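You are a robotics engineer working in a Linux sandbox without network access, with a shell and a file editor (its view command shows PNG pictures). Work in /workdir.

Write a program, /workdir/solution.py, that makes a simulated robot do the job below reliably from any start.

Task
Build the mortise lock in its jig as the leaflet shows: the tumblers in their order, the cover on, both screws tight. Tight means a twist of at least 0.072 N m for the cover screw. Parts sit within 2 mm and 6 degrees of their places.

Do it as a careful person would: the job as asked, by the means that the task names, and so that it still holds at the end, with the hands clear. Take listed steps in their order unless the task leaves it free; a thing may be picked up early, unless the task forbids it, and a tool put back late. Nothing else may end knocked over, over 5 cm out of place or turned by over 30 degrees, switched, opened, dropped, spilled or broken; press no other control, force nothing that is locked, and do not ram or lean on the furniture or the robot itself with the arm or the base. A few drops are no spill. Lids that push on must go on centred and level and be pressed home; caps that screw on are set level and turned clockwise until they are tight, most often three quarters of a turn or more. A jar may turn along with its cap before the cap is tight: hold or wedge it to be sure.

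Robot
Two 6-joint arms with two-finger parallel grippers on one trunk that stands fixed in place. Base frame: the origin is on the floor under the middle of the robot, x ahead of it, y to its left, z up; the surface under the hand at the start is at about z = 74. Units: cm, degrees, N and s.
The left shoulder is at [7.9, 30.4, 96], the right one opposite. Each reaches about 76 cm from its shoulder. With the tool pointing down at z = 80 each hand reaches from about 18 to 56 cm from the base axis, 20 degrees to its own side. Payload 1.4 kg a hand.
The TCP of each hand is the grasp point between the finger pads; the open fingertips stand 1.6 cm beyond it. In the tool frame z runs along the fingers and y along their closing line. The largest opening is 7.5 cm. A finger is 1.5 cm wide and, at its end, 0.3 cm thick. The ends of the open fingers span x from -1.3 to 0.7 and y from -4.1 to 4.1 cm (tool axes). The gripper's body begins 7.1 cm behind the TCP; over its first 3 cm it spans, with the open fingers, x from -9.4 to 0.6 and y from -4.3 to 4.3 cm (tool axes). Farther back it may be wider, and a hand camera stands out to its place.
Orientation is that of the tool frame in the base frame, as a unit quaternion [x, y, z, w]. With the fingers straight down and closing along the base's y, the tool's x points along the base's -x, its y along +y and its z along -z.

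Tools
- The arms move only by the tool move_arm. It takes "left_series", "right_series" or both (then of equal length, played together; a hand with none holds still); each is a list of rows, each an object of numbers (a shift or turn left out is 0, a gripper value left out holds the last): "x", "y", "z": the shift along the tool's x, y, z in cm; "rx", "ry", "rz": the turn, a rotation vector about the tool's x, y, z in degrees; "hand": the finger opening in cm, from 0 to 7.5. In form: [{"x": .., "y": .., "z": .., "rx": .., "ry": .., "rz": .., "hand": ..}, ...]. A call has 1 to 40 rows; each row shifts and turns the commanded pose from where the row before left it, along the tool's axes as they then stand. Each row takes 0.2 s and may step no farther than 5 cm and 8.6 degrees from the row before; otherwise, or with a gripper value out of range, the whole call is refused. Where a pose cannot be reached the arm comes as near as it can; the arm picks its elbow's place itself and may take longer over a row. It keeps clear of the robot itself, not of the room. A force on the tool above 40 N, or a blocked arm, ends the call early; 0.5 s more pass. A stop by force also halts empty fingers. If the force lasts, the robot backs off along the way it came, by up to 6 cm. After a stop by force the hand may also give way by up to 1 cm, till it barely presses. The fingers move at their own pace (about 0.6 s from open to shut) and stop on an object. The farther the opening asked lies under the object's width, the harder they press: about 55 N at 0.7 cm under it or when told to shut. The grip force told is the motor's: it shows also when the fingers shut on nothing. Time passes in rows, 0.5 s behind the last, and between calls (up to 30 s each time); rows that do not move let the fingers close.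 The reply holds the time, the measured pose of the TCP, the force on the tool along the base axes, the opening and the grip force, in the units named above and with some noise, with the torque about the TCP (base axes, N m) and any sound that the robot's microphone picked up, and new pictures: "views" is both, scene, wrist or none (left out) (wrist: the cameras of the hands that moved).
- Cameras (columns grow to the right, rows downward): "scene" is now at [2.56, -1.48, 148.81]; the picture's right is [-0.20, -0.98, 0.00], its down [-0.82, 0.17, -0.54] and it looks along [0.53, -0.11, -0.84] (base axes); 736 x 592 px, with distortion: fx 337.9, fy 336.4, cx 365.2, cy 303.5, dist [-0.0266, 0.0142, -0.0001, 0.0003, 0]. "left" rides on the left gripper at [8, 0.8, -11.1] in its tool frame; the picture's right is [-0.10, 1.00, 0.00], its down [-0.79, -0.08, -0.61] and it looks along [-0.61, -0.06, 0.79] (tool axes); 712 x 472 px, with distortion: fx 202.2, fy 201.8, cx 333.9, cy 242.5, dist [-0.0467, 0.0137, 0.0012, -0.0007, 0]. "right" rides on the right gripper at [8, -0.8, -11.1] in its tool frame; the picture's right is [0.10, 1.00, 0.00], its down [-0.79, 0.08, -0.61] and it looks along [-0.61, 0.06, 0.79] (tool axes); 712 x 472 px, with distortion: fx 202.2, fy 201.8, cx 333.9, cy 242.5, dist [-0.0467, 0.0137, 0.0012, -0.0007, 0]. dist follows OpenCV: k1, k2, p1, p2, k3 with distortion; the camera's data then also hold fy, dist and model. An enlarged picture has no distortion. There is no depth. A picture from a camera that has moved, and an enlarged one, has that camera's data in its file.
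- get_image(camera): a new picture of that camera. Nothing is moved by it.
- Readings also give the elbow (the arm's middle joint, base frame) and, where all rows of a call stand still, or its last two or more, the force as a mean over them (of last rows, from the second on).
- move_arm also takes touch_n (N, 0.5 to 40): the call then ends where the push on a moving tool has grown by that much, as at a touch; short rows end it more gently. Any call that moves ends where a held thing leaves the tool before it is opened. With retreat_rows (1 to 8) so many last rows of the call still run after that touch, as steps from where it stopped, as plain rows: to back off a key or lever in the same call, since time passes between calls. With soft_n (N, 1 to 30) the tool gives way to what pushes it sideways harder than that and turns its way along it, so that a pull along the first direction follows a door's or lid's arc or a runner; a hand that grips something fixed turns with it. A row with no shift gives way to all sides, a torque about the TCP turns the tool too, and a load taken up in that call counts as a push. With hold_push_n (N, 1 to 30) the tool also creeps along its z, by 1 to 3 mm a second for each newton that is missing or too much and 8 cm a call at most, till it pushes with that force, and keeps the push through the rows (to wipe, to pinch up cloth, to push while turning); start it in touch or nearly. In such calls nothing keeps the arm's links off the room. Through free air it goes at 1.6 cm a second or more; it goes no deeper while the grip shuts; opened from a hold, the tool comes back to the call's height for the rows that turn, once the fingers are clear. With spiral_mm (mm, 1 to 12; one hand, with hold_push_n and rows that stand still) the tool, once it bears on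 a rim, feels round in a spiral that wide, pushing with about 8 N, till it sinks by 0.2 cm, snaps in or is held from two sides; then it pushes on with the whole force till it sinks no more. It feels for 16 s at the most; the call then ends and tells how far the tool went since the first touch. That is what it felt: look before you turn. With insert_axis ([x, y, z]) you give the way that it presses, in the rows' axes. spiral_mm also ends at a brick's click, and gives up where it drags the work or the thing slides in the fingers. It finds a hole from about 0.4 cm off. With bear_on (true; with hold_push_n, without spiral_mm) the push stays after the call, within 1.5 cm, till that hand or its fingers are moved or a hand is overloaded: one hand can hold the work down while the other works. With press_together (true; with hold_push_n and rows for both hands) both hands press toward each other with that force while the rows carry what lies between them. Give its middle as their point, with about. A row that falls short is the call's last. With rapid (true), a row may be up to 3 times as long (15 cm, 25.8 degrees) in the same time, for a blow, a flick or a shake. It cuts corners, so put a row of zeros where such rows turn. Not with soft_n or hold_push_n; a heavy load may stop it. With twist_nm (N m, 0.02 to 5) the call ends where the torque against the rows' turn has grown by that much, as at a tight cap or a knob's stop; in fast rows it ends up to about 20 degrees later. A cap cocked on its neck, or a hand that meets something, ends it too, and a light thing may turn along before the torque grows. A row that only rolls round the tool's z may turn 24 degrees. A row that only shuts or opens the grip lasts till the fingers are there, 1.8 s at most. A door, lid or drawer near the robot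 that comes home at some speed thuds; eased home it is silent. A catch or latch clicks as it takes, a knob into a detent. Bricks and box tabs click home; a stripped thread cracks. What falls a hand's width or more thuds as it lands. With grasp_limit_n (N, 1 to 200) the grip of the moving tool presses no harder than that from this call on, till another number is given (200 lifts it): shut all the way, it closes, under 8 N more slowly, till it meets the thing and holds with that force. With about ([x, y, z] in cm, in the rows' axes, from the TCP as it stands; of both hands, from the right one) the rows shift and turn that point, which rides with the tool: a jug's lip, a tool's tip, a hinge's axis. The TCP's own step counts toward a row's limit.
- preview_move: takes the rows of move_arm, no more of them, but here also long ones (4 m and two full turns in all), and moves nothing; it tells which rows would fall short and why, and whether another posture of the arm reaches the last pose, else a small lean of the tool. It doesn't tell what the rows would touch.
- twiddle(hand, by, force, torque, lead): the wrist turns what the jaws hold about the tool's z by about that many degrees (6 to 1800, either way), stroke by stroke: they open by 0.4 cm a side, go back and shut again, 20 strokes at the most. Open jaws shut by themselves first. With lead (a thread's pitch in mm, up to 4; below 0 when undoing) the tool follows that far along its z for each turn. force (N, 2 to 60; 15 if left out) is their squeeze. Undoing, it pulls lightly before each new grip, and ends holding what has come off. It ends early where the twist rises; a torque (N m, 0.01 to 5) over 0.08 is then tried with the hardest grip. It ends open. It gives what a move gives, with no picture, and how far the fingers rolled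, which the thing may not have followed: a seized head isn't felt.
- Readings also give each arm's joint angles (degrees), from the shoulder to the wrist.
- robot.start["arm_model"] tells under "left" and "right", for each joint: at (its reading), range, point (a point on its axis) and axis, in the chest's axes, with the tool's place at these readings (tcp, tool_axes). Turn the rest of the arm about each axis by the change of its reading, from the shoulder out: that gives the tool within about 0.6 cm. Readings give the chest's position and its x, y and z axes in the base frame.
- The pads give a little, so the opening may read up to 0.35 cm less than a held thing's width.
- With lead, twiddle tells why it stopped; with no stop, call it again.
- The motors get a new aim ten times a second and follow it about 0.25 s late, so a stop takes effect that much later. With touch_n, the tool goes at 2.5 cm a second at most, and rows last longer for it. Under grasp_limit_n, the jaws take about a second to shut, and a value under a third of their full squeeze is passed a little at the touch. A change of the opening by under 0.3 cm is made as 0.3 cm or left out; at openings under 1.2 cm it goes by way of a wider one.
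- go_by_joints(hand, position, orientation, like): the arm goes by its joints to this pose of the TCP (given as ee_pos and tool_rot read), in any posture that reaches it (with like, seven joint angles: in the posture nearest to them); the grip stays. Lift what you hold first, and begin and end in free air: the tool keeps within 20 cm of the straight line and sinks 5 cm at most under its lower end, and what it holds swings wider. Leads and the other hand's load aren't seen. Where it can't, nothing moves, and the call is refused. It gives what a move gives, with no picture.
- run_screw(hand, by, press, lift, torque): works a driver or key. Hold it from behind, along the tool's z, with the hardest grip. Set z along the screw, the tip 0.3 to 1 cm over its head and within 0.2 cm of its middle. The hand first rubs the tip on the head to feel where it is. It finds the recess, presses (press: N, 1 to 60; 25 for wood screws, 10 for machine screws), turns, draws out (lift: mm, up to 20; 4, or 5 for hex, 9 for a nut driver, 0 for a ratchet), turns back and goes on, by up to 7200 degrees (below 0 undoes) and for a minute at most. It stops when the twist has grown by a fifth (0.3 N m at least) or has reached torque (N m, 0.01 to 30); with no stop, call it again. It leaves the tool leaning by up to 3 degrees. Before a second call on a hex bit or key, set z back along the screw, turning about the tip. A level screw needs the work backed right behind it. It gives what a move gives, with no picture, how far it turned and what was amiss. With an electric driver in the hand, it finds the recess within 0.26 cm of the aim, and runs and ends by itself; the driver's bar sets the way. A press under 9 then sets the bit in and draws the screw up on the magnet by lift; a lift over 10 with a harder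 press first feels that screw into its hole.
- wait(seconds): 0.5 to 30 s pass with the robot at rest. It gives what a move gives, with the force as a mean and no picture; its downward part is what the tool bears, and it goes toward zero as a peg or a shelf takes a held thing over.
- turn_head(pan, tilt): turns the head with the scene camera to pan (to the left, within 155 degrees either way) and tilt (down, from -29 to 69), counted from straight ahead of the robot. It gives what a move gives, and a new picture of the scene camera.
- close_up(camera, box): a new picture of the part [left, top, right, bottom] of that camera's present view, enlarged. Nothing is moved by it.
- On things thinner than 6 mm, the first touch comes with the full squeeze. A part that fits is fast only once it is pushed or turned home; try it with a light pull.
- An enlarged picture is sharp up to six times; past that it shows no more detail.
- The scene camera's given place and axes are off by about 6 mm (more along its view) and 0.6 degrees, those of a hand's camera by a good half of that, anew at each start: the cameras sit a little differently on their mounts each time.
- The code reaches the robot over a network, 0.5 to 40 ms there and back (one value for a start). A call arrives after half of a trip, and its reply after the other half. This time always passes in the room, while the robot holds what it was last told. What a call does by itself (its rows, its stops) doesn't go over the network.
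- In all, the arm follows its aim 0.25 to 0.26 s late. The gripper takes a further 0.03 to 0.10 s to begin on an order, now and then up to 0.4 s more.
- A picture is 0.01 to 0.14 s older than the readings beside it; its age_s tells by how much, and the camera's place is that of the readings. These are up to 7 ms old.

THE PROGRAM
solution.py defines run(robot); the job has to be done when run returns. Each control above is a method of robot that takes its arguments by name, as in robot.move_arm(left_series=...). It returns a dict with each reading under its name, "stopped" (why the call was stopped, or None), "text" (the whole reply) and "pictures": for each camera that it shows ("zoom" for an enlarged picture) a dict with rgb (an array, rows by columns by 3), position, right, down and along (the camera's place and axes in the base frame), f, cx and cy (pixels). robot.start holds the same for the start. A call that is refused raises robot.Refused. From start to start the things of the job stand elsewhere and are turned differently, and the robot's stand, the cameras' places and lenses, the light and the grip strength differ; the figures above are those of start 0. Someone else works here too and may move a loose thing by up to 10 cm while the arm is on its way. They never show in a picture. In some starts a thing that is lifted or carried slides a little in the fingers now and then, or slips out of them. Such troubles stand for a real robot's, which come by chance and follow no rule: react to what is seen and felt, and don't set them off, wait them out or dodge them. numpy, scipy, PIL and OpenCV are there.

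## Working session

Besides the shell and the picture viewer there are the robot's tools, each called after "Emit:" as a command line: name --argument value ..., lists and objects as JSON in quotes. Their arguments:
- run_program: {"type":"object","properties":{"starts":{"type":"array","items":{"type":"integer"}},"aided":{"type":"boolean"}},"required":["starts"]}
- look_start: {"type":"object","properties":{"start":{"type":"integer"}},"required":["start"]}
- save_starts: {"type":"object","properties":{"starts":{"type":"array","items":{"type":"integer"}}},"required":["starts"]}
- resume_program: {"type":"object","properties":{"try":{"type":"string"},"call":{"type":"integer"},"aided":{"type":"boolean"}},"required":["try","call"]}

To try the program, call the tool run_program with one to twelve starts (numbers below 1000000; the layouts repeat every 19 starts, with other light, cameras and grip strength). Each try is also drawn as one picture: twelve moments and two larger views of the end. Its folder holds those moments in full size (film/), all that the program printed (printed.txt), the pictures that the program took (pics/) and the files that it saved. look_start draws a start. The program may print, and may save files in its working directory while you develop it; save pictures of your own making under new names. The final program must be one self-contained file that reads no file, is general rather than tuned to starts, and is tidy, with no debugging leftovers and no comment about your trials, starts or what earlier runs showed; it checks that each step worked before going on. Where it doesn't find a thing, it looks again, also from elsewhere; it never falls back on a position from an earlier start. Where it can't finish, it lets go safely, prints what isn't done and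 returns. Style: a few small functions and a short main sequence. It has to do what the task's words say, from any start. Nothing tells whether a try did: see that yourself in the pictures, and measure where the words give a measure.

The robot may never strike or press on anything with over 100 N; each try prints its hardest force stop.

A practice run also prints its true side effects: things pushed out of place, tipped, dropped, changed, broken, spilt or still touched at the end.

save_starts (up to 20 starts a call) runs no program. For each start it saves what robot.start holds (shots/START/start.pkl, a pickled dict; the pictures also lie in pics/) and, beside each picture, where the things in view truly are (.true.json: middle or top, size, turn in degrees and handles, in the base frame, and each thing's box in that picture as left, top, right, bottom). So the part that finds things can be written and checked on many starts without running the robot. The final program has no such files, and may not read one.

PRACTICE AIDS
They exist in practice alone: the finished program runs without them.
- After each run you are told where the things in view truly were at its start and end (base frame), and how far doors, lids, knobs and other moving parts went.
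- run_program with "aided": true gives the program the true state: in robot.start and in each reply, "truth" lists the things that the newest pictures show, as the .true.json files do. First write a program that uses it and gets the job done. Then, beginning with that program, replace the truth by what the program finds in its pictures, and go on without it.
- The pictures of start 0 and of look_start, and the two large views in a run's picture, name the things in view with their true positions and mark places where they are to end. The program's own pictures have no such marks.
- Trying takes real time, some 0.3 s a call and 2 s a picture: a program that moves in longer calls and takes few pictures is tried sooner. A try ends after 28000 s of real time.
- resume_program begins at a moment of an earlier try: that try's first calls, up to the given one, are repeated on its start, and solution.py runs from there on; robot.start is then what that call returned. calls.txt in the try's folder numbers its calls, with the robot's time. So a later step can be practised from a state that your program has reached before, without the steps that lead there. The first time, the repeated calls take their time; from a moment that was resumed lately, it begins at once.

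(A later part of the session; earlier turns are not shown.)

```bash
cd /workdir/dev; cat v_hand.py
```

```text
# ---------------------------------------------------------------- picking up

HOVER = 3.5  # how high above a grasp the hand arrives and leaves
RISKY = 10  # what it takes off the ease of a grasp if the camera is blind there, or another part may be brushed
LEANS = [np.eye(4)] + [turn(z=a) @ turn(x=lean) @ turn(z=-a) for lean in (10, 20) for a in range(0, 360, 45)]
LEANS += [turn(z=-10), turn(z=10)]


def ease(cell, arm, part, poses, G, widths):
    """How roomy and easy grasps on a part at these poses are for the arm; -inf where they won't do."""
    ground = carry(poses, part.shape.points)[..., 2].min(initial=np.inf) - part.raised
    layout = (poses @ G).shape[:-2]
    tools, widths = (poses @ G).reshape(-1, 4, 4), np.broadcast_to(widths, layout).ravel()
    q, merit, i = np.full((len(tools), 6), np.nan), np.full(len(tools), -np.inf), tools[:, 2, 2] < (0.1 if part.shape is DRIVER else -0.25)
    if i.any():
        q[i] = arm.joints_for(tools[i])
    i = np.flatnonzero(np.isfinite(q).all(1))
    if len(i):
        high = arm.joints_for(shift(z=max(HOVER, part.entry + 1.2)) @ tools[i], q[i])
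        balls, obstacles = arm.balls(q[i], widths[i], False), cell.obstacles(part, ground)
        thin = balls[0, :, 3] < 0.5
        fingers, rest = clearance(obstacles, balls[:, thin], 0.35), clearance(obstacles, balls[:, ~thin], 2.5)
        strain = sum((1 - np.minimum(p - arm.chain.low, arm.chain.high - p) / 12).clip(0).sum(1) for p in (q[i], high))
        strain += (75 - q[i, 2]).clip(0) / 12  # a stretched arm lands less surely
        loose = [(p.shape, p.pose) for p in cell.parts if p is not part and p.pose is not None and not p.done]
        strain += RISKY * (clearance(loose, balls, 1.3) < 1.2)
        merit[i] = np.where((fingers > -0.06) & (rest > 0) & np.isfinite(strain), 5 * fingers + 0.8 * rest - strain - 2 * tools[i, 2, 2], -np.inf)
    return merit.reshape(layout)


def ease_of_taking(cell, arm, part):
    """ease for each grasp of a part where it lies: more if the hand already hovers over it, less if its like has failed."""
    G, widths, ranks = part.grasps
    leaning = 0.6 * part.akin(inv(part.pose) @ shift(z=-HOVER) @ arm.tool()) - part.misgivings
    blind = cell.behind_stand(part.middle, shift(z=HOVER) @ part.pose @ G @ arm.eye)
    return ease(cell, arm, part, part.pose, G, widths + part.opening) - 0.5 * ranks + leaning - RISKY * blind


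def ease_of_seating(cell, arm, part):
    """ease for each grasp of a part at the seat that suits it best."""
    G, widths, ranks = part.grasps
    merit, i = np.full(len(G), -np.inf), ranks < SPARE
    merit[i] = ease(cell, arm, part, cell.seats(part)[:, None], G[i], widths[i] + 0.4).max(0)
    return merit - part.misgivings


def choose_grasp(cell, part, goals, least=-np.inf, spare=False):
    """The best arm, grasp, width and goal for taking a part from where it lies to a goal of at least that ease; or None."""
    G, widths, ranks = part.grasps
    best, plan, eases = -np.inf, None, np.array([ease_of_taking(cell, arm, part) for arm in cell.arms])
    allowed = (spare | (ranks < SPARE)) & ((goals[0] @ G)[:, 2, 2] < -0.4) & ((eases > eases.max() - RISKY + 2) | (least == -np.inf))
    for arm, here in zip(cell.arms, np.where(allowed, eases, -np.inf)):
        i = np.argsort(-here)[:min(np.isfinite(here).sum(), 4000 // len(goals))]
        there = ease(cell, arm, part, goals[:, None], G[i], widths[i] + 0.4) - part.misgivings[i] if len(i) else here[:1]
        merit = np.where(there > least, there + here[i], -np.inf) if len(i) else there
        if merit.max() > best:
            goal, k = np.unravel_index(merit.argmax(), merit.shape)
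            best, plan = merit.max(), (arm, G[i[k]], widths[i[k]], goals[goal])
    return plan


def free_places(cell, part, down):
    """Poses in which a part would lie on the bare mat with that direction down, in no order."""
    low, high = part.shape.corners.min(0), part.shape.corners.max(0)
    footprint = np.array([(*p, 0) for p in product(*np.linspace(low, high, 7).T[:2], (low[2], high[2]))])
    bare = cv2.distanceTransform(cv2.medianBlur(cell.top.colours['mat'].astype(np.uint8), 3), cv2.DIST_L2, 3)
    attitudes = np.array([lying(part.shape, turn(z=yaw) @ standing_on(down / norm(down)), 0, 0, TABLE) for yaw in range(0, 360, 20)])
    poses = np.vstack([shift(x, y) @ attitudes for x, y in product(range(24, 60, 3), range(-66, 56, 3))])
    poses = np.random.default_rng(len(part.flops)).permutation(poses)[:4000]
    spots = carry(poses, footprint)
    pixels = cell.top.pixels(spots[..., :3]).clip(0, cell.top.size - 1).astype(int)
    even = bare[pixels[..., 1], pixels[..., 0]].min(1) > 2.2 * cell.top.scale(cell.lock[:3, 3])
    return poses[even][clearance(cell.things(but=part), spots[even], 4.0) > 3]


def choose_stopover(cell, part, places, worths):
    """Like choose_grasp, with a place from which the part can best be taken on; worths rates each arm's grasps for that."""
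    G, widths, _ = part.grasps
    places = places[:400]
    onward = np.full(len(places), -np.inf)
    for arm, worth in zip(cell.arms, worths):
        if np.isfinite(worth).any() and len(places):
            i = np.random.default_rng(0).choice(np.flatnonzero(np.isfinite(worth)), (len(places), 10))
            onward = np.maximum(onward, (worth[i] + ease(cell, arm, part, places[:, None], G[i], widths[i] + part.opening)).max(1))
    order = np.argsort(-onward)[:np.isfinite(onward).sum()]
    return next(filter(None, (choose_grasp(cell, part, places[order[k:k + 15]], spare=True) for k in range(0, len(order), 15))), None)


def choose_relay(cell, part, least=-np.inf):
    """A move to a place on the bench from which the part can be taken to a seat with at least that ease."""
    eases = np.array([ease_of_seating(cell, arm, part) for arm in cell.arms])
    worths = np.where(eases > least + 0.2, 2 * eases - part.grasps[2], -np.inf)
    return choose_stopover(cell, part, free_places(cell, part, part.bases[0]), worths)


def choose_righting(cell, part):
    """A move that lets a part that has tumbled tip onto a better base, or else brings it to where that can be done."""
    G, now = part.grasps[0], -part.pose[2, :3]
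    better = [base for base in part.bases if base[2] < now[2] - 0.5 and base @ now > -0.5]
    for lean, base in product((0.25, 0.5), better):
        places = free_places(cell, part, base + lean * now)[:60]
        plan = len(places) and choose_grasp(cell, part, places, spare=True)
        if plan:
            return plan
    fitting = np.any([G[:, :3, 2] @ (base + now) > 0.96 * norm(base + now) for base in better + [now] * (not better)], 0)
    return choose_stopover(cell, part, free_places(cell, part, now), [np.where(fitting, 0, -np.inf)] * 2)


def choose_move(cell, part):
    """The next move that brings a part towards a seat. A detour over the bench is worth it for an easier hold there."""
    if not part.upright:
        return choose_righting(cell, part)
    best = max(ease_of_seating(cell, arm, part).max() for arm in cell.arms)
    for least in best - 1.7, best - 3.2, -np.inf:
        plan = choose_grasp(cell, part, cell.seats(part), least) or choose_relay(cell, part, least)
        if plan:
            return plan


def refine(views, shape, T, frame, slack, blockers, reach=0.3, turns=(np.eye(4),)):
    """A shape's pose near T, or near a turn of it, that fits the views best; and how well it does."""
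    M, quality = locate(views, [(shape, T)], frame, slack, blockers, reach, turns, 6)
    return M @ T, quality


def best_guess(views, shape, guesses, slack, blockers, turns, least):
    """Of the poses refined from several guesses, the one that accounts for the most edges; None if it fits less well than least."""
    def merit(T, quality):
        return (quality - 0.45) * sum(len(visible_edges(view, [(shape, T)], blockers)[0]) for view in views)
    fits = [refine(views, shape, T, shift(*apply(T, shape.middle)), slack, blockers, turns=turns) for T in guesses]
    T, quality = max(fits, default=(None, 0), key=lambda f: merit(*f))
    return T if quality > least else None


def guess_by_colour(cell, view, part, point, radius, level):
    """The few likeliest poses of a part within radius of a point in a hand camera's view."""
    (x, y, _), r = point, radius + 2
    top = overhead([view], x - r, x + r, y - r, y + r, np.clip(150 / radius, 14, 35))
    masks = {name: mask & top.rgb.any(2) for name, mask in top.colours.items()}
    others = [*cell.arms[0].hand()[:2], *cell.arms[1].hand()[:2], *cell.things(but=part), *cell.rests * (part.shape is SCREW)]
    masks = without(top, masks, [(LOCK, cell.lock)], fade=not cell.over_lock(point))
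    masks = without(top, masks, [(shape, T) for shape, T in others if shape is not LOCK and norm(T[:2, 3] - point[:2]) < r + 60])
    found = sightings(top, masks, part, level, part.tumbled)
    if not part.tumbled and not (found and found[0][0] > SURE):
        found = sightings(top, masks, part, level, True)
    say('  guesses',['%.2f'%f[0] for f in found[:5]]) # DEBUG
    return [T for score, T in found[:4] if score > max(found[0][0] - 0.2, LIKELY)]


def grounded(cell, view, shape, T):
    """A lying shape's pose, moved along the line of sight till it rests on the mat or on a board."""
    middle = apply(T, shape.middle)
    x, y = cell.top.pixels(middle).astype(int).clip(20)
    level = TABLE if cell.top.colours['mat'][y - 20:y + 20, x - 20:x + 20].sum() > 600 else BOARD
    return shift(*view.on_level(view.pixels(middle), middle[2] + level - apply(T, shape.corners)[:, 2].min()) - middle) @ T


def spot_on_bench(cell, arm, part, point, reach):
    """A part's pose within reach of a point on the bench, or None. The longer it is sought, the less well it need fit."""
    view = arm.look(point, part.shape.radius + reach)
    guesses = guess_by_colour(cell, view, part, point, part.shape.radius + reach, part.level)
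    if guesses and part.pose is not None and alike(part.shape, part.pose, guesses[0], 2, 181) and not alike(part.shape, part.pose, guesses[0], 2, 15):
        guesses.append(shift(*apply(guesses[0], part.shape.middle) - part.middle) @ part.pose)
    if part.shape in (SCREW, SPRING):  # the lean and the height of a round thing cannot be told from one side
        guesses = [grounded(cell, view, part.shape, T) for T in guesses[:1]]
        return best_guess([view], part.looks, guesses, (1, 1, 0.02, 0.5, 0.5, 10), arm.hand(), LEANS[:1], 0.5)
    return best_guess([view], part.shape, guesses, (1, 1, 0.3, 6, 6, 10), arm.hand(), LEANS, max(0.72 - 0.1 * len(part.decoys), 0.5))


def spot_in_lock(cell, arm, part, point, reach):
    """A part's pose within reach of a point in or at the lock, as both cameras see it, or None."""
    point = np.r_[point[:2], cell.lock[2, 3] + 1]
    post_observer(cell, arm, arm.q, point + box(-1, 1, -1, 1, 0, 1))
    views = watch(cell, watchers(arm, part.shape), point, part.shape.radius + reach)
    clues = Clues(views, part.shape, point, cell.blockers(but=part))
    guesses = rummage(clues, point, reach, [cell.seats(part)[0], *[part.pose] * (part.pose is not None)])
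    fits = [refine(views, part.shape, T, shift(*apply(T, part.shape.middle)), (0.2, 0.2, 0.2, 4, 4, 4), clues.known, 0.1) for T in guesses]
    score, T = max((clues.best(T) for T, quality in fits if quality > 0.55), default=(0, None), key=lambda f: f[0])
    say('  rummaged',score,[clues.best(T)[0] for T in guesses]) # DEBUG
    if score > 4:
        return T


def spot(cell, arm, part, point, reach):
    """Look for a part within reach of a point. Notes its pose, and tells whether it is there."""
    T = (spot_in_lock if cell.over_lock(point) else spot_on_bench)(cell, arm, part, point, reach)
    if T is not None:
        part.pose = T
        part.tumbled |= not part.upright
        note_if_seated(cell, part)
    return T is not None


def look_down_on(cell, point):
    """Bring the nearer hand's camera over a point; returns its arm, or None if there is no room."""
    arm = cell.arms[int(point[1] < 0)]
    q = viewpoints(cell, arm, point, (20, 26), 2.0, arm.other.body(arm.other.parked))
    if len(q):
        sights = (arm.tool(q) @ arm.eye)[:, :3, 3] - point
        travel(cell, arm, q[np.argmin(np.linalg.norm(sights[:, :2], axis=1))], hand=7.5)
        return arm


def search_for(cell, part):
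    """Look for a part with the head, then all over the bench with the hands."""
    take_stock(cell)
    for point in np.array([*[cell.lock[:3, 3]] * (part.origin is not None), *product((21, 40, 58), range(-55, 46, 20), [BOARD])]):
        arm = part.pose is None and look_down_on(cell, point)
        if arm:
            spot(cell, arm, part, point, 11)
    if part.pose is None:
        raise Setback('the %s is not to be seen' % part.name)


def approach(cell, part, choose):
    """Bring a hand over a loose part, looking until the plan that choose makes for it is settled. Returns that plan."""
    plan, planned_for, seen, trouble = None, None, False, 'cannot be made out'
    for looks in range(5):
        if looks < 2 or not plan or not alike(part.shape, planned_for, part.pose, 1, 10):
            plan, planned_for = choose(cell, part), part.pose
        if plan:
            arm, G, width, _ = plan
            hover = shift(z=HOVER) @ part.pose @ G
            if seen and alike(PALM, hover, arm.tool(), 4, 20):
                return plan
            travel(cell, arm, arm.joints_for(hover), hand=min(width + 4, 7.5))
        else:
            arm = not seen and look_down_on(cell, part.middle)
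        seen = arm and any(spot(cell, arm, part, part.middle, reach) for reach in (2.5, 11))
        if part.done:
            return None
        if not seen:
            trouble = 'is not where it was' if arm else 'cannot be reached'
            break
    part.decoys, part.pose = part.decoys + [part.pose], None
    raise Setback('the %s %s' % (part.name, trouble))


def feel_for_screw(arm, part, G):
    """Touch the ground beside a screw, and put the screw on that level along the line on which it was seen."""
    head = apply(part.pose, [0, 0, 1.56])
    sight = head - (arm.tool() @ arm.eye)[:3, 3]
    arm.move(shift(z=1.0) @ part.pose @ G)
    arm.press(sink=1.9)
    ground = min(apply(T, shape.corners)[:, 2].min() for shape, T in arm.hand()[:2]) - 0.05
    say('  ground',ground,head[2]) # DEBUG
    part.pose = shift(*sight * (ground + 0.42 - head[2]) / sight[2]) @ part.pose
    arm.move(shift(z=1.6) @ part.pose @ G)


def grasp(cell, arm, part, G, width, goal):
    """Close on a part from above and lift it. A screw that is caught askew is only good for laying down elsewhere."""
    depth = 0.05 if cell.over_lock(part.middle) else max(-part.dip - 0.12 * min(len(part.decoys), 2), -0.35)
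    if part.shape is SCREW and not cell.over_lock(part.middle):
        feel_for_screw(arm, part, G)
    arm.move(shift(z=1.6) @ part.pose @ G, hand=width + part.opening)
    arm.settle(shift(z=1.4) @ part.pose @ G, 0.1, 0.3)
    for _ in range(3):
        arm.move(shift(z=depth) @ part.pose @ G)
        if depth - 0.14 < (arm.tool() - part.pose @ G)[2, 3] < 0.19:
            break
    say('  at grasp',((arm.tool()-part.pose@G)@PINCH)[:3,3]) # DEBUG
    arm.grip(0, part.squeeze)
    square = arm.width > max(width - 0.4, 0.15)
    if arm.width > width + 0.2 or not (square or part.shape is SCREW and arm.width > 0.2):
        part.flops, part.decoys = part.flops + [G], part.decoys + [part.pose]
        arm.grip(max(width, arm.width) + part.opening)
        arm.lift(HOVER)
        raise Setback('the fingers did not close on the %s' % part.name)
    arm.load, part.origin, part.goal = [(part.shape, inv(G))], part.pose, goal if square else None
    part.pose, part.level = None, TABLE + 0.25
    arm.lift(HOVER)
    if square:
        check_load(cell, arm, part, [arm.look(*load_view(arm))], turns=(0, -10, 10))


def load_view(arm):
    """The middle of what an arm holds, and the radius that takes it in."""
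    (shape, held), = arm.load
    return apply(arm.tool() @ held, shape.middle), shape.radius + 0.6


def check_load(cell, arm, part, views, turns=(0,), slack=(0.15, 0.05, 0.15, 2, 5, 3)):
    """Note how the part now sits in the fingers, between which it may have swung round, and return its pose."""
    def fit_from(angles, slack):
        leans = [turn(*tool[:3, 1] * angle) for angle in angles]
        return refine(views, part.shape, tool @ arm.load[0][1], tool @ PINCH, slack, blockers, 0.4, leans)
    tool, blockers = arm.tool(), [(shape, T) for shape, T in cell.blockers() if shape is not part.shape or T is part.pose]
    T, quality = fit_from(turns, slack)
    if quality < 0.56 and part.shape is not DRIVER:
        swung = fit_from(range(-60, 61, 10), np.multiply(slack, (1, 1, 1, 1, 6, 1)))
        T, quality = swung if swung[1] > max(quality + 0.12, 0.6) else (T, quality)
    if quality < 0.3 + 0.1 * len(views) or arm.width < 0.2:
        raise Setback('the %s is not in the fingers' % part.name)
    arm.load = [(part.shape, inv(tool) @ T)]
    return T


# ---------------------------------------------------------------- putting in

def tool_for(arm, pose, height=0.0):
    """The tool pose that has the arm's load this high over a pose."""
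    return shift(z=height) @ pose @ inv(arm.load[0][1])


def post_observer(cell, arm, q, marks, eye=None):
    """Bring the other camera to where it sees these points past the arm at q, from another side than eye or the arm's own."""
    other, point, body = arm.other, marks.mean(0), arm.body(q)
    options = viewpoints(cell, other, point, (17, 21, 26, 32, 39), 1.0, body + arm.body())
    eyes = (other.tool(options) @ other.eye)[:, :3, 3]
    sights, own = eyes - point, ((arm.tool(q) @ arm.eye)[:3, 3] if eye is None else eye) - point
    seen = np.mean([~np.any([shape.hides(apply(inv(T), eyes), apply(inv(T), mark)) for shape, T in body[:7] + cell.things()], 0)
                    for mark in marks], 0)
    distance = np.linalg.norm(sights, axis=1)
    worth = seen * np.linalg.norm(np.cross(sights, own), axis=1) * (0.3 + (sights[:, 2] / distance).clip(0, 0.65)) / distance ** 1.7
    for goal in options[np.argsort(-worth * np.where((options == other.q).all(1), 1.25, 1))]:
        if (goal == other.q).all():
            return
        stops = route(cell, other, goal, arm.body())
        if stops is not None:
            return other.glide(*stops, hand=7.5)
    raise Setback('the %s camera finds no place to watch from' % other.side)


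def watch(cell, arms, point, radius):
    """What these arms' cameras see of a place in the lock."""
    views = []
    for arm in arms:
        view, quality = view_of_lock(cell, arm, point, max(radius, 3.8))
        if quality < 0.5:
            view, quality = view_of_lock(cell, arm, point, max(radius, 6), 2.5)
        if quality < 0.45:
            raise Setback('the %s camera has lost the lock' % arm.side)
        arm.nudge(view.pose @ inv(arm.eye))
        views.append(view)
    return views


def watchers(arm, shape):
    """The arms whose cameras see both the lock and a thing at this arm's hand; the cover hides the lock from its own."""
    return [arm.other] if shape is COVER else [arm, arm.other]


def sight_load(cell, arm, part):
    return check_load(cell, arm, part, watch(cell, watchers(arm, part.shape), *load_view(arm)))


def seated(part, T, seat, height, angle, share=1.0):
    """Whether a part at T is over its seat, within this height of it, this angle and this share of its blur."""
    miss = apply(T, part.shape.middle) - apply(seat, part.shape.middle)
    return norm(miss[:2]) < share * part.blur and -0.45 < miss[2] < height and norm(rotvec(T @ inv(seat))) < angle


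def note_if_seated(cell, part):
    """Count a part that lies loose as done if its pose is that of its seat. A screw may still lean in its hole."""
    seat = min(cell.seats(part), key=lambda T: norm(rotvec(inv(T) @ part.pose)))
    if part.shape is SCREW:
        tip, head = apply(inv(seat) @ part.pose, [(0, 0, 0), RECESS])
        done = norm(tip[:2]) < 0.3 and norm(head[:2]) < 0.5 and -0.5 < tip[2] < 0.5
    else:
        done = seated(part, part.pose, seat, 0.22, 12 if part.shape is SPRING else 5.5)
    say('  noted',done,as_six(inv(seat)@part.pose)) # DEBUG
    if done:
        part.pose, part.done = seat, True


def try_entry(cell, arm, part, seat, aim):
    """One go at lining the held part up, off its seat by aim, and pressing it in; where it hangs, it is pushed on sideways.

    Returns None once it is down, or else how far off centre it first came to rest.
    """
    if clearance(cell.obstacles(part), arm.balls(arm.reach(tool_for(arm, seat, part.drop)), loaded=False)) < -0.12:
        part.goal = None
        raise Setback('the %s sits badly in the fingers' % part.name)
    target = shift(*aim) @ seat
    arm.settle(tool_for(arm, target, part.entry), 0.15, 0.2, above=0.35)
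    sight_load(cell, arm, part)
    arm.settle(tool_for(arm, target, part.entry), 0.07, 0.17, above=0.35, tries=8)
    sink, height, aside, misses = (arm.tool() - tool_for(arm, seat, part.entry - 0.05))[2, 3], part.entry, np.zeros(2), []
    for _ in range(5):
        arm.press((tool_for(arm, target, max(height - 0.6, 0)), (*aside, -1)), (tool_for(arm, seat), (*aside, -part.push)), sink=sink)
        T = sight_load(cell, arm, part)
        down, miss = seated(part, T, seat, part.drop, 10), (T - seat)[:3, 3]
        misses.append(miss[:2])
        if down and seated(part, T, seat, part.drop, 10, 0.6) or norm(miss[:2]) > 0.2 * part.push:
            break
        way = -0.23 * part.push * miss[:2] / max(norm(miss[:2]), 0.07)
        sink, height, aside = 0, miss[2], way + aside * (aside @ way > 0)
    if not down:
        arm.move(tool_for(arm, seat, part.entry + 1.0))
        return misses[0]


def lower_in(cell, arm, part, seat):
    """Bring the held part down into its seat, aiming a little against each miss."""
    aim = np.zeros(2)
    for _ in range(5):
        miss = try_entry(cell, arm, part, seat @ turn(z=part.twist), aim)
        if miss is None:
            return part.twist and arm.press((tool_for(arm, seat), (0, 0, -1)))
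        aim = np.clip(aim - 0.08 * miss / max(norm(miss), 0.12), -0.2, 0.2)
    part.goal = None
    raise Setback('the %s does not go in' % part.name)


def let_go(arm, part, opening):
    arm.follow([arm.q])
    arm.grip(arm.width + opening)
    part.pose, part.goal, arm.load = arm.tool() @ arm.load[0][1], None, []
    arm.lift(HOVER)


def put_down(cell, arm, part, place):
    travel(cell, arm, arm.joints_for(tool_for(arm, place, HOVER), spare=3))
    arm.move(tool_for(arm, place, 0.5))
    arm.press((tool_for(arm, place), (0, 0, -1)), sink=0.7)
    let_go(arm, part, part.opening)
    part.level = apply(place, part.shape.corners)[:, 2].min()


def set_aside(cell, arm, part):
    """Lay the held part on a near free place, on its base or just as it hangs; a plate goes back to where it came from."""
    held = arm.load[0][1]
    part.flops.append(inv(held))
    choices = [free_places(cell, part, down) for down in (part.bases[0], -(arm.tool() @ held)[2, :3])]
    for places in [part.origin[None]] * (part.raised > 0 and not cell.over_lock(part.origin[:3, 3])) + choices:
        merit = ease(cell, arm, part, places, inv(held), arm.width + 0.4) - np.linalg.norm((places - arm.tool())[:, :3, 3], axis=1) / 20
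        if np.isfinite(merit).any():
            return put_down(cell, arm, part, places[np.argmax(merit)])
    put_down(cell, arm, part, part.origin)


def put_in(cell, arm, part, seat):
    """Line the held part up over its seat under both cameras, lower it in, let go and check that it sits."""
    high, low = (arm.joints_for(tool_for(arm, seat, part.entry + h), spare=3) for h in (2.5, 0.3))
    travel(cell, arm, high)
    marks = part.shape.corners[np.linspace(0, len(part.shape.corners) - 1, 12).astype(int)]
    post_observer(cell, arm, low, np.vstack([apply(shift(z=h) @ seat, marks) for h in (0.1, part.entry + 0.3)]))
    sight_load(cell, arm, part)
    lower_in(cell, arm, part, seat)
    let_go(arm, part, 0.6)
    views = watch(cell, watchers(arm, part.shape), part.middle, part.shape.radius + 0.6)
    slack = (0.03, 0.2, 0.2, 0.5, 2, 3) if part.shape is SPRING else (0.2, 0.2, 0.2, 3, 3, 5)
    T, quality = refine(views, part.shape, seat, seat @ shift(*part.shape.middle), slack, cell.blockers(but=part))
    if quality > 0.6:
        part.pose = T
        note_if_seated(cell, part)
    if not part.done and not spot(cell, arm, part, part.middle, 2.5):
        part.pose = None
    if not part.done:
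        raise Setback('the %s does not sit right' % part.name)
```

```bash
cd /workdir/dev; cat v_cell.py v_kit.py v_job.py
```

```text
# ---------------------------------------------------------------- the bench and getting about on it

class Cell:
    """The two arms and what is known of the bench. Places count from where the head saw the lock."""

    def __init__(self, robot):
        self.robot, self.arms, self.parts = robot, (Arm(robot, 'left'), Arm(robot, 'right')), kit()
        self.lock = self.leaflet = self.rack = self.top = None
        self.stand = np.eye(4)
        self.driver = Part('driver', DRIVER, shift(z=15.6), 6.65, driver_grips(), [(0, 0, -1)], opening=3.3)
        self.cover, self.screws, self.rests = self.parts[-3], self.parts[-2:], []
        self.arms[0].other, self.arms[1].other = self.arms[::-1]

    def things(self, but=None):
        """The placed shapes of all that stands on the bench."""
        placed = [(LOCK, self.lock), (LEAFLET, self.leaflet), (RACK, self.rack),
                  *[(p.shape, p.pose) for p in [*self.parts, self.driver] if p is not but]]
        return [(shape, T) for shape, T in placed if T is not None]

    def seats(self, part):
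        return self.lock @ part.seat @ part.same

    def over_lock(self, point):
        return (np.abs(apply(inv(self.lock), point)[:2]) < (6, 10)).all()

    def behind_stand(self, point, cameras):
        """For each of some camera poses, whether the robot's own stand hides the surroundings of a point from it."""
        return STAND.hides(apply(inv(self.stand), cameras[:, :3, 3]), apply(inv(self.stand), point - [1, 0, 0]))

    def obstacles(self, but=None, ground=TABLE):
        rests = self.rests if but is None or but.shape is SCREW else []  # the other parts lie on theirs
        return [(STAND, self.stand), (TABLETOP, shift(z=min(ground, BOARD + 0.3))), *rests, *self.things(but)]

    def blockers(self, but=None):
        """All that may hide a part from a camera."""
        return [(shape, T) for shape, T in self.things(but) + self.arms[0].body() + self.arms[1].body()
                if but is None or T is not but.pose]


def room(cell, arm, q, others):
    """How clear of the bench's things, and with a wider berth of the other arm's shapes, the arm is at each q."""
    balls, berth = arm.balls(q), max(arm.berth, arm.other.berth)
    return np.minimum(clearance(cell.obstacles(), balls, 4.0), clearance(others, balls, berth + 4) - berth)


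def exits(arm, q):
    """Ways out of a posture towards the tucked one, each with its cost and two stops."""
    inward, T = np.array([0, 1, 1, 1, 1, 0]), arm.tool(q)
    backed = [*arm.joints_for(np.array([shift(z=6) @ T, T @ shift(z=-9)]), q, 4.5), q + 0.3 * (1 - inward) * (arm.parked - q)]
    return [(cost + share, p, p + share * inward * (TUCKED - p))
            for cost, p, shares in [(0, q, (0, 0.2, 0.5, 1)), *[(0.8, p, (0.3, 1)) for p in backed if np.isfinite(p).all()]]
            for share in shares]


def route(cell, arm, goal, others):
    """Stops that lead the arm to the goal, drawn in no more than the things in the way call for; or None.

    A load stays over the bench if there is a way for that.
    """
    second_best = None
    for (_, *out), (_, *back) in sorted(product(exits(arm, arm.q), exits(arm, goal)), key=lambda ways: ways[0][0] + ways[1][0]):
        stops = np.array([arm.q, *out, *back[::-1], goal])
        path = np.vstack([np.linspace(p, q, int(np.abs(q - p).max() / 3) + 2) for p, q in zip(stops, stops[1:])])
        tips = arm.tool(path)[:, :3, 3]
        overhang = arm.load and tips[:, 0].min() < min(tips[0, 0], tips[-1, 0], cell.lock[0, 3] - 19) - 1
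        if overhang and second_best is not None:
            continue
        balls = arm.balls(path)
        gaps, apart = clearance(cell.obstacles(), balls, 3.0), clearance(others, balls, max(arm.berth, arm.other.berth) + 1.5)
        needed = np.min([gaps[k] - 0.3 + 0.1 * np.linalg.norm(tips - tips[k], axis=1) for k in (0, -1)], 0)
        if (gaps >= np.minimum(needed, 2.5)).all() and apart.min() > min(apart[0], apart[-1]) - 1:
            if not overhang:
                return stops[1:]
            second_best = stops[1:]
    return second_best


def travel(cell, arm, goal, hand=None):
    """Take the arm to these joint angles; the other arm makes way if it has to."""
    other = arm.other
    if not np.isfinite(goal).all():
        raise Setback('the %s arm cannot reach there' % arm.side)
    stops = route(cell, arm, goal, other.body()) if room(cell, arm, goal, other.body()) > 0 else None
    if stops is None:
        away = route(cell, other, other.parked, arm.body())
        if away is not None:
            other.glide(*away)
        stops = route(cell, arm, goal, other.body())
    if stops is None:
        raise Setback('the %s arm finds no free way' % arm.side)
    arm.glide(*stops, hand=hand)
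    if np.abs(arm.q - goal).max() > 3:
        arm.glide(goal)


def park(cell):
    for arm in cell.arms:
        if np.abs(arm.q - arm.parked).max() > 5:
            travel(cell, arm, arm.parked)


def viewpoints(cell, arm, point, distances, margin, others):
    """Joint angles at which the arm is clear of everything and its camera has the point in view beyond the fingers."""
    spots = np.array([apply(arm.eye, d * np.array([u, v, 1]) / norm([u, v, 1]))
                      for u, v, d in product((-0.6, 0, 0.6), (-0.7, -0.35), distances)])
    T = np.array([tool_pose(point, yaw, tilt) for yaw, tilt in product(range(-150, 151, 20), range(-15, 61, 15))])
    q = arm.joints_for((T[:, None] @ np.array([shift(*-spot) for spot in spots])).reshape(-1, 4, 4))
    q = np.vstack([arm.q, q[np.isfinite(q).all(1)]])
    seen = apply(inv(arm.tool() @ arm.eye), point)
    good = np.r_[abs(seen[0]) < 0.8 * seen[2] and -0.85 < seen[1] / seen[2] < -0.25, np.ones(len(q) - 1, bool)]
    return q[good & (room(cell, arm, q, others) > margin) & ~cell.behind_stand(point, arm.tool(q) @ arm.eye)]


def find_fixtures(cell, masks):
    """Note where the survey shows the lock, which is screwed down, and the leaflet and the driver's rack, which are not."""
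    for name, shape in ('lock', LOCK), ('leaflet', LEAFLET_FOOT), ('rack', RACK_BLOCK):
        if name != 'lock' or cell.lock is None:
            found = detect(cell.top, masks, shape, turned(most=60), TABLE, (1, 1, 0.01, 0.05, 0.05, 10))
            if found and found[0][0] > 0.8:
                setattr(cell, name, found[0][1])
        if getattr(cell, name) is None:
            raise Setback('the %s is not to be seen' % name)
    if not any(shape is DRIVER for arm in cell.arms for shape, _ in arm.load):
        cell.driver.pose = cell.rack @ cell.driver.seat


def take_stock(cell):
    """Survey the bench with the head, and note where the fixtures and the loose parts are: the plain ones first."""
    park(cell)
    top = cell.top = survey(cell.robot)
    masks = on_table(top)
    find_fixtures(cell, masks)
    loose = sorted((p for p in cell.parts if not p.done), key=lambda p: -p.shape.radius)
    for part in loose:
        part.pose = None
    known = [*cell.things(), (OUT_OF_REACH, shift(z=TABLE))]
    for screws, (least, rim) in product((False, True), ((SURE, 8), (SURE, 3), (SURE - 0.15, 8), (LIKELY, 3))):
        free = without(top, masks, known, rim)
        if screws:
            cell.rests = white_rests(top, without(top, masks, known, 8))
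            free = without(top, free, cell.rests, 4)
        for part in [p for p in loose if p.pose is None and (p.shape is SCREW) == screws]:
            found = sightings(top, free, part, part.level, part.tumbled or least == LIKELY)
            if found and found[0][0] > least:
                say('  stock',part.name,'%.2f'%found[0][0]) if least<SURE else 0 # DEBUG
                part.pose = found[0][1]
                free, masks = (without(top, m, [(part.shape, part.pose)]) for m in (free, masks))


def view_of_lock(cell, arm, point, radius, reach=0.0):
    """A picture near the lock whose camera pose is set right by the lock in it, and how well the lock was found."""
    view, lock = arm.look(point, radius), [(LOCK, cell.lock), *[(COVER, cell.cover.pose)] * cell.cover.done]
    blockers = [(shape, T) for shape, T in cell.blockers() if shape not in dict(lock)]
    scope = dict(rolls=range(-6, 7, 2), zooms=np.arange(0.88, 1.13, 0.04)) if reach else {}
    M, quality = locate([view], lock, shift(*point), np.repeat([0.2 + reach / 2, 0.3 + reach], 3), blockers, reach + 0.6,
                        spread=4 + 2 * reach, **scope)
    view.pose = inv(M) @ view.pose
    return view, quality


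def find_fingers(arm):
    """Correct the camera's place on the hand by how it sees the tips of the open fingers."""
    T = arm.tool()
    view, tips = arm.look(T[:3, 3], 4.5), [(Shape(finger.clouds[-1]), U) for finger, U in arm.hand()[:2]]
    fits = [locate([view], tips, T, np.repeat([1.0, 0.5], 3), (), 1.0, spread=6, zooms=(zoom,)) for zoom in np.arange(0.88, 1.13, 0.03)]
    M, quality = max(fits, key=lambda f: f[1])
    if quality < 0.35:
        raise Setback('the %s camera does not see its fingers' % arm.side)
    arm.eye = inv(M @ T) @ view.pose


def calibrate(cell, arm):
    """Learn the arm's errors from looks at the lock in postures as unlike as can be."""
    middle, other = cell.lock[:3, 3], arm.other
    q = viewpoints(cell, arm, middle, (23, 28), 3.9, other.body(other.parked))
    q = q[(arm.tool(q) @ arm.eye)[:, 2, 3] > middle[2] + 17]
    apart = -np.abs(q - np.median(q, 0)).sum(1)
    for k in range(9):
        goal = q[np.argmax(apart)]
        apart = np.minimum(apart if k else np.inf, np.linalg.norm((q - goal) * [3, 2, 2, 2, 1.5, 0.7], axis=1))
        travel(cell, arm, goal, hand=6)
        if k == 0:
            find_fingers(arm)
        view, quality = view_of_lock(cell, arm, middle, 12, 2 if arm.fixes else 6)
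        if quality > 0.6:
            arm.learn(view.pose @ inv(arm.eye))
        if len(arm.fixes) == 7:
            break
    if len(arm.fixes) < 4:
        raise Setback('the %s camera does not find the lock' % arm.side)
    cell.stand = shift(*np.mean([(inv(undo) - a.chain.pose(q))[:3, 3] for a in cell.arms for q, undo in a.fixes], 0))


# ---------------------------------------------------------------- the parts

ALONG, ACROSS, ANY = (0, 180), (90, 270), range(0, 360, 15)  # headings of the hand on a part
SPARE = 3  # grasps of this rank only serve to move a part about on the bench


class Part:
    """A part of the lock.

    seat is its pose in the lock, and entry how far above that it first meets what guides it in. It goes in turned
    by twist, may be let go as high as drop, and is picked up with the fingers dip deeper than its grasps have them.
    """

    def __init__(self, name, shape, seat, entry, grips, bases=None, raised=0.0, same=(np.eye(4),), opening=1.0, drop=0.22,
                 twist=0, dip=-0.05):
        self.name, self.shape, self.seat, self.entry, self.grips = name, shape, seat, entry, grips
        self.bases, self.same = shape.bases if bases is None else np.array(bases, float), np.array(same)
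        self.raised, self.opening, self.drop, self.twist, self.dip = raised, opening, drop, twist, dip
        self.level, self.squeeze = TABLE + 0.25 + 1.3 * (raised > 0), 200 if shape.radius > 8 or shape is SCREW else 30
        self.push = 1.2 if shape is SCREW else 3.5  # how hard it is pressed in
        self.blur = 0.5 if shape is SPRING else 0.17 + 0.012 * shape.radius  # how far off its seat it may seem to be
        self.looks = SCREW_GLINT if shape is SCREW else shape
        self.pose = self.origin = self.goal = None
        self.done = self.tight = self.tumbled = False
        self.presses = 0  # of the driver on it
        self.flops, self.decoys = [], []  # grasps that did not work out, and poses at which it was sought in vain

    @cached_property
    def grasps(self):
        """Tool poses on the part at which the fingers keep clear of the rest of it, their widths, and their ranks."""
        G, widths, ranks = map(np.array, zip(*self.grips, *spare_grips(self.shape) * (len(self.bases) > 1)))
        free = clearance([(self.shape, np.eye(4))], carry(G, gripper_balls(widths + 0.4)), 0.3) > 0.1
        return G[free], widths[free], ranks[free]

    def akin(self, grasp):
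        """Which of its grasps are much like this one."""
        return np.abs(as_six(inv(grasp) @ self.grasps[0]) / np.repeat([4, 14], 3)).max(1) < 1

    @property
    def misgivings(self):
        """What speaks against each grasp from how its like has fared."""
        return 1.2 * sum(map(self.akin, self.flops), np.zeros(len(self.grasps[0])))

    @property
    def middle(self):
        return apply(self.pose, self.shape.middle)

    @property
    def upright(self):
        return np.argmax(self.bases @ -self.pose[2, :3]) == 0


def grips(*places, first=0):
    """Grasps at places (x, y, height of the fingertips, headings of the hand, width) on a part, ranked in this order."""
    rises = {tilt: 0.3 * np.cos(np.radians(tilt)) + 0.56 * abs(np.sin(np.radians(tilt))) for tilt in range(-60, 61, 6)}
    return [(tool_pose((x, y, tip + rises[tilt]), heading, tilt) @ inv(PINCH), width, rank)
            for rank, (x, y, tip, headings, width) in enumerate(places, first) for heading, tilt in product(headings, rises)]


def spare_grips(shape):
    """Grasps across each piece of a shape, from all round."""
    return [(shift(*(cloud.min(0) + cloud.max(0)) / 2) @ across @ turn(x=flip) @ turn(y=tilt) @ inv(PINCH), width, SPARE)
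            for cloud, *_ in shape.clouds for width, across in zip(np.ptp(cloud, axis=0), (turn(z=90), np.eye(4), turn(x=90)))
            for flip, tilt in product((0, 180), range(0, 360, 12)) if 0.35 < width < 4]


def hub_grips(width, *tips):
    return grips(*[(0, 0, tip, ANY, width) for tip in tips])


def screw_grips():
    """Grasps on a screw's head with its tip towards the hand's camera, and spare ones for a screw that lies."""
    spare = grips((1.3, 0, 0, ALONG, 0.92), (0.9, 0, 0, ACROSS, 1.8), first=SPARE)
    spare += grips((1.1, 0, 0, (25, 155, 205, 335), 1.6), (0.9, 0, 0, (55, 125, 235, 305), 1.9), first=SPARE + 4)
    return [(tool_pose((0, 0, 1.56), 0, tilt) @ shift(0.25, 0, -0.03) @ inv(PINCH), 0.92, 0) for tilt in range(42, 63, 2)] + [
        (turn(y=-80) @ shift(z=-0.03) @ G, width, rank) for G, width, rank in spare]


def tumbler_grips():
    return grips((-3, 0, -0.12, ALONG, 2.2)) + grips((-3, 0, 0.03, ALONG, 2.2), (-1.2, 0, 0.03, ALONG, 1.96), first=SPARE)


def driver_grips():
    return [(tool_pose((0, 0, -depth), 0, tilt), 4.2, 0) for depth, tilt in product((3.5, 5), range(0, 91, 3))]


def kit():
    """The parts in the leaflet's order."""
    return [
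        Part('switch', SWITCH, shift(-1.2, -7.4), 0.4, grips((0, 0, 0.6, ACROSS, 2.0), (0, 0, 0.72, ALONG, 1.0)), drop=0.32),
        Part('motor', MOTOR, shift(-2.7, 2.2), 0.4, grips((0.1, 0, 0.55, ALONG, 1.8), (0, 0, 0.55, ACROSS, 2.8)), drop=0.32),
        Part('latch', LATCH, shift(-3.1, 5.8), 1.83, grips(*[(x, 0, 0.12, ALONG, 0.69) for x in (1.1, 1.6, 2.1)],
                                                           (-1.2, 0, 0.3, ALONG, 2.4), (4.6, 0, 0.75, ACROSS, 0.39))),
        Part('spring', SPRING, shift(3.17, 5.8), 1.5, grips((0, 0, 0.42, ALONG, 1.2)), [(0, 0, -1), (1, 0, 0)],
             same=(np.eye(4), turn(z=180)), opening=0.4, drop=0.5, dip=0.3),
        Part('follower', FOLLOWER, shift(1, 1.6, -0.35), 0.6, hub_grips(2.27, 1.0, 1.2), drop=0.25, twist=6),
        Part('cam', CAM, shift(-2.4, -1), 1.6, hub_grips(1.6, 0.7, 0.85)),
        Part('rocker', ROCKER, shift(3.4, -1.2), 1.6, hub_grips(1.49, 0.7, 0.85)),
        Part('deadbolt', DEADBOLT, shift(-3.04, -4.6), 2.25,
             grips((-0.6, 0, 0.8, ALONG, 3.4), (-0.35, 0, 0.8, ALONG, 3.4), (-1.7, 0, 0.55, ACROSS, 3.4))),
        *[Part(name + ' tumbler', tumbler(neck, colour), shift(2.2, -4.6, z), 2.25 - z, tumbler_grips(),
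               [(0, 0, -1)], raised=0.8, drop=min(0.65, 1.38 - z))
          for name, colour, neck, z in (('brass', 'gold', 0.35, 0.3), ('black', 'black', 0, 0.6), ('steel', 'steel', -0.35, 0.9))],
        Part('cover', COVER, shift(z=1.6), 0.65, grips((1, 1.6, 0.4, ANY, 2.68)), [(0, 0, -1)], raised=0.8),
        *[Part(name + ' screw', SCREW, shift(x, y, 1.05), 0.75, screw_grips(), [(0.985, 0, -0.174)], same=turned(), drop=0.45,
               dip=0.25)
          for name, (x, y) in zip(('left', 'right'), SCREW_HOLES)]]


# ---------------------------------------------------------------- the job

def holder(cell, part):
    """The arm that has a part in its fingers, if any. One that has slipped out over the lock is looked for there."""
    for arm in cell.arms:
        if arm.load:
            arm.grip(0, part.squeeze)
            if arm.width > 0.2:
                return arm
            print('The %s has slipped out.' % part.name)
            point, arm.load, part.tumbled = load_view(arm)[0], [], len(part.bases) > 1
            arm.lift(HOVER, hand=4)
            if cell.over_lock(point):
                spot(cell, arm, part, np.r_[point[:2], cell.lock[2, 3] + 1], 5)


def deliver(cell, arm, part, goal):
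    """Take the held part to a seat or a place on the bench; with no goal, anywhere that is free."""
    if goal is None:
        set_aside(cell, arm, part)
    elif cell.over_lock(goal[:3, 3]):
        put_in(cell, arm, part, goal)
    else:
        put_down(cell, arm, part, goal)


def shift_part(cell, part, choose):
    """Carry a part once, as choose plans it. One that a setback has left in the fingers gets a second chance at its goal."""
    arm = holder(cell, part)
    if arm:
        goal, part.goal = part.goal, None
        return deliver(cell, arm, part, goal)
    if part.pose is None:
        search_for(cell, part)
    plan = not part.done and approach(cell, part, choose)
    if plan:
        arm, G, width, goal = plan
        grasp(cell, arm, part, G, width, goal)
        deliver(cell, arm, part, part.goal)


def uncover(cell):
    """Lay the cover elsewhere if it lies on other parts, or may be hiding a tumbler."""
    cover, others = cell.cover, [p for p in cell.parts if p is not cell.cover and p.shape is not SCREW]
    if cover.pose is None or any(clearance([(COVER, cover.pose)], carry(p.pose, p.shape.points)) < 1.5 if p.pose is not None
                                 else p.raised for p in others):
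        shift_part(cell, cover, choose_relay)
        take_stock(cell)


def fit_part(cell, part):
    """Take a part to its seat, by way of better places on the bench where no one grasp serves."""
    for _ in range(6):
        shift_part(cell, part, choose_move)
        if part.done:
            return
    raise Setback('the %s cannot be taken in a way that suits its seat' % part.name)


def drive_screws(cell):
    """Take the driver, tighten both screws with it, and put it back."""
    arm = holder(cell, cell.driver) or take_driver(cell)
    loose = [screw for screw in cell.screws if not screw.tight and screw.presses <= PRESSES]
    if loose and cell.driver.origin is not None:
        draw_out(cell, arm)
    for screw in loose:
        tighten(cell, arm, screw)
    put_driver_back(cell, arm)
    if any(not screw.tight and screw.presses <= PRESSES for screw in loose):
        raise Setback('the driver has turned in the fingers')


def persist(cell, step, *subject):
    """Go through a step, and take it up again after each setback, a few times over."""
    for left in range(11, -1, -1):
        try:
            step(cell, *subject)
            break
        except (Setback, cell.robot.Refused) as setback:
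            say(trace()) # DEBUG
            print('Setback:', setback)
            if not left:
                raise Setback(setback)
    for arm in cell.arms:
        arm.berth = BERTH


def stand_down(cell):
    """Put down whatever a hand still holds, and move the hands clear."""
    for arm in cell.arms:
        if arm.load and arm.width > 0.2:
            part = next(p for p in [*cell.parts, cell.driver] if p.shape is arm.load[0][0] and p.pose is None)
            put_driver_back(cell, arm) if part is cell.driver else set_aside(cell, arm, part)
        arm.load = []
    park(cell)


def run(robot):
    cell = Cell(robot)
    try:
        persist(cell, take_stock)
        for arm in cell.arms:
            persist(cell, calibrate, arm)
        mark('uncover') # DEBUG
        persist(cell, uncover)
        for part in cell.parts:
            mark(part.name) # DEBUG
            if part is cell.screws[0]:
                persist(cell, take_stock)
            persist(cell, fit_part, part)
        mark('driver') # DEBUG
        persist(cell, drive_screws)
    except Setback as setback:
        print('Giving up:', setback)
    except Exception: say(trace()) # DEBUG
    mark('end') # DEBUG
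    try:
        persist(cell, stand_down)
    except Setback as setback:
        print('The hands are not clear:', setback)
    undone = ['fit the ' + p.name for p in cell.parts if not p.done] + ['tighten the ' + s.name for s in cell.screws if not s.tight]
    print('Not done: ' + ', '.join(undone) if undone else 'The lock is built.')
```

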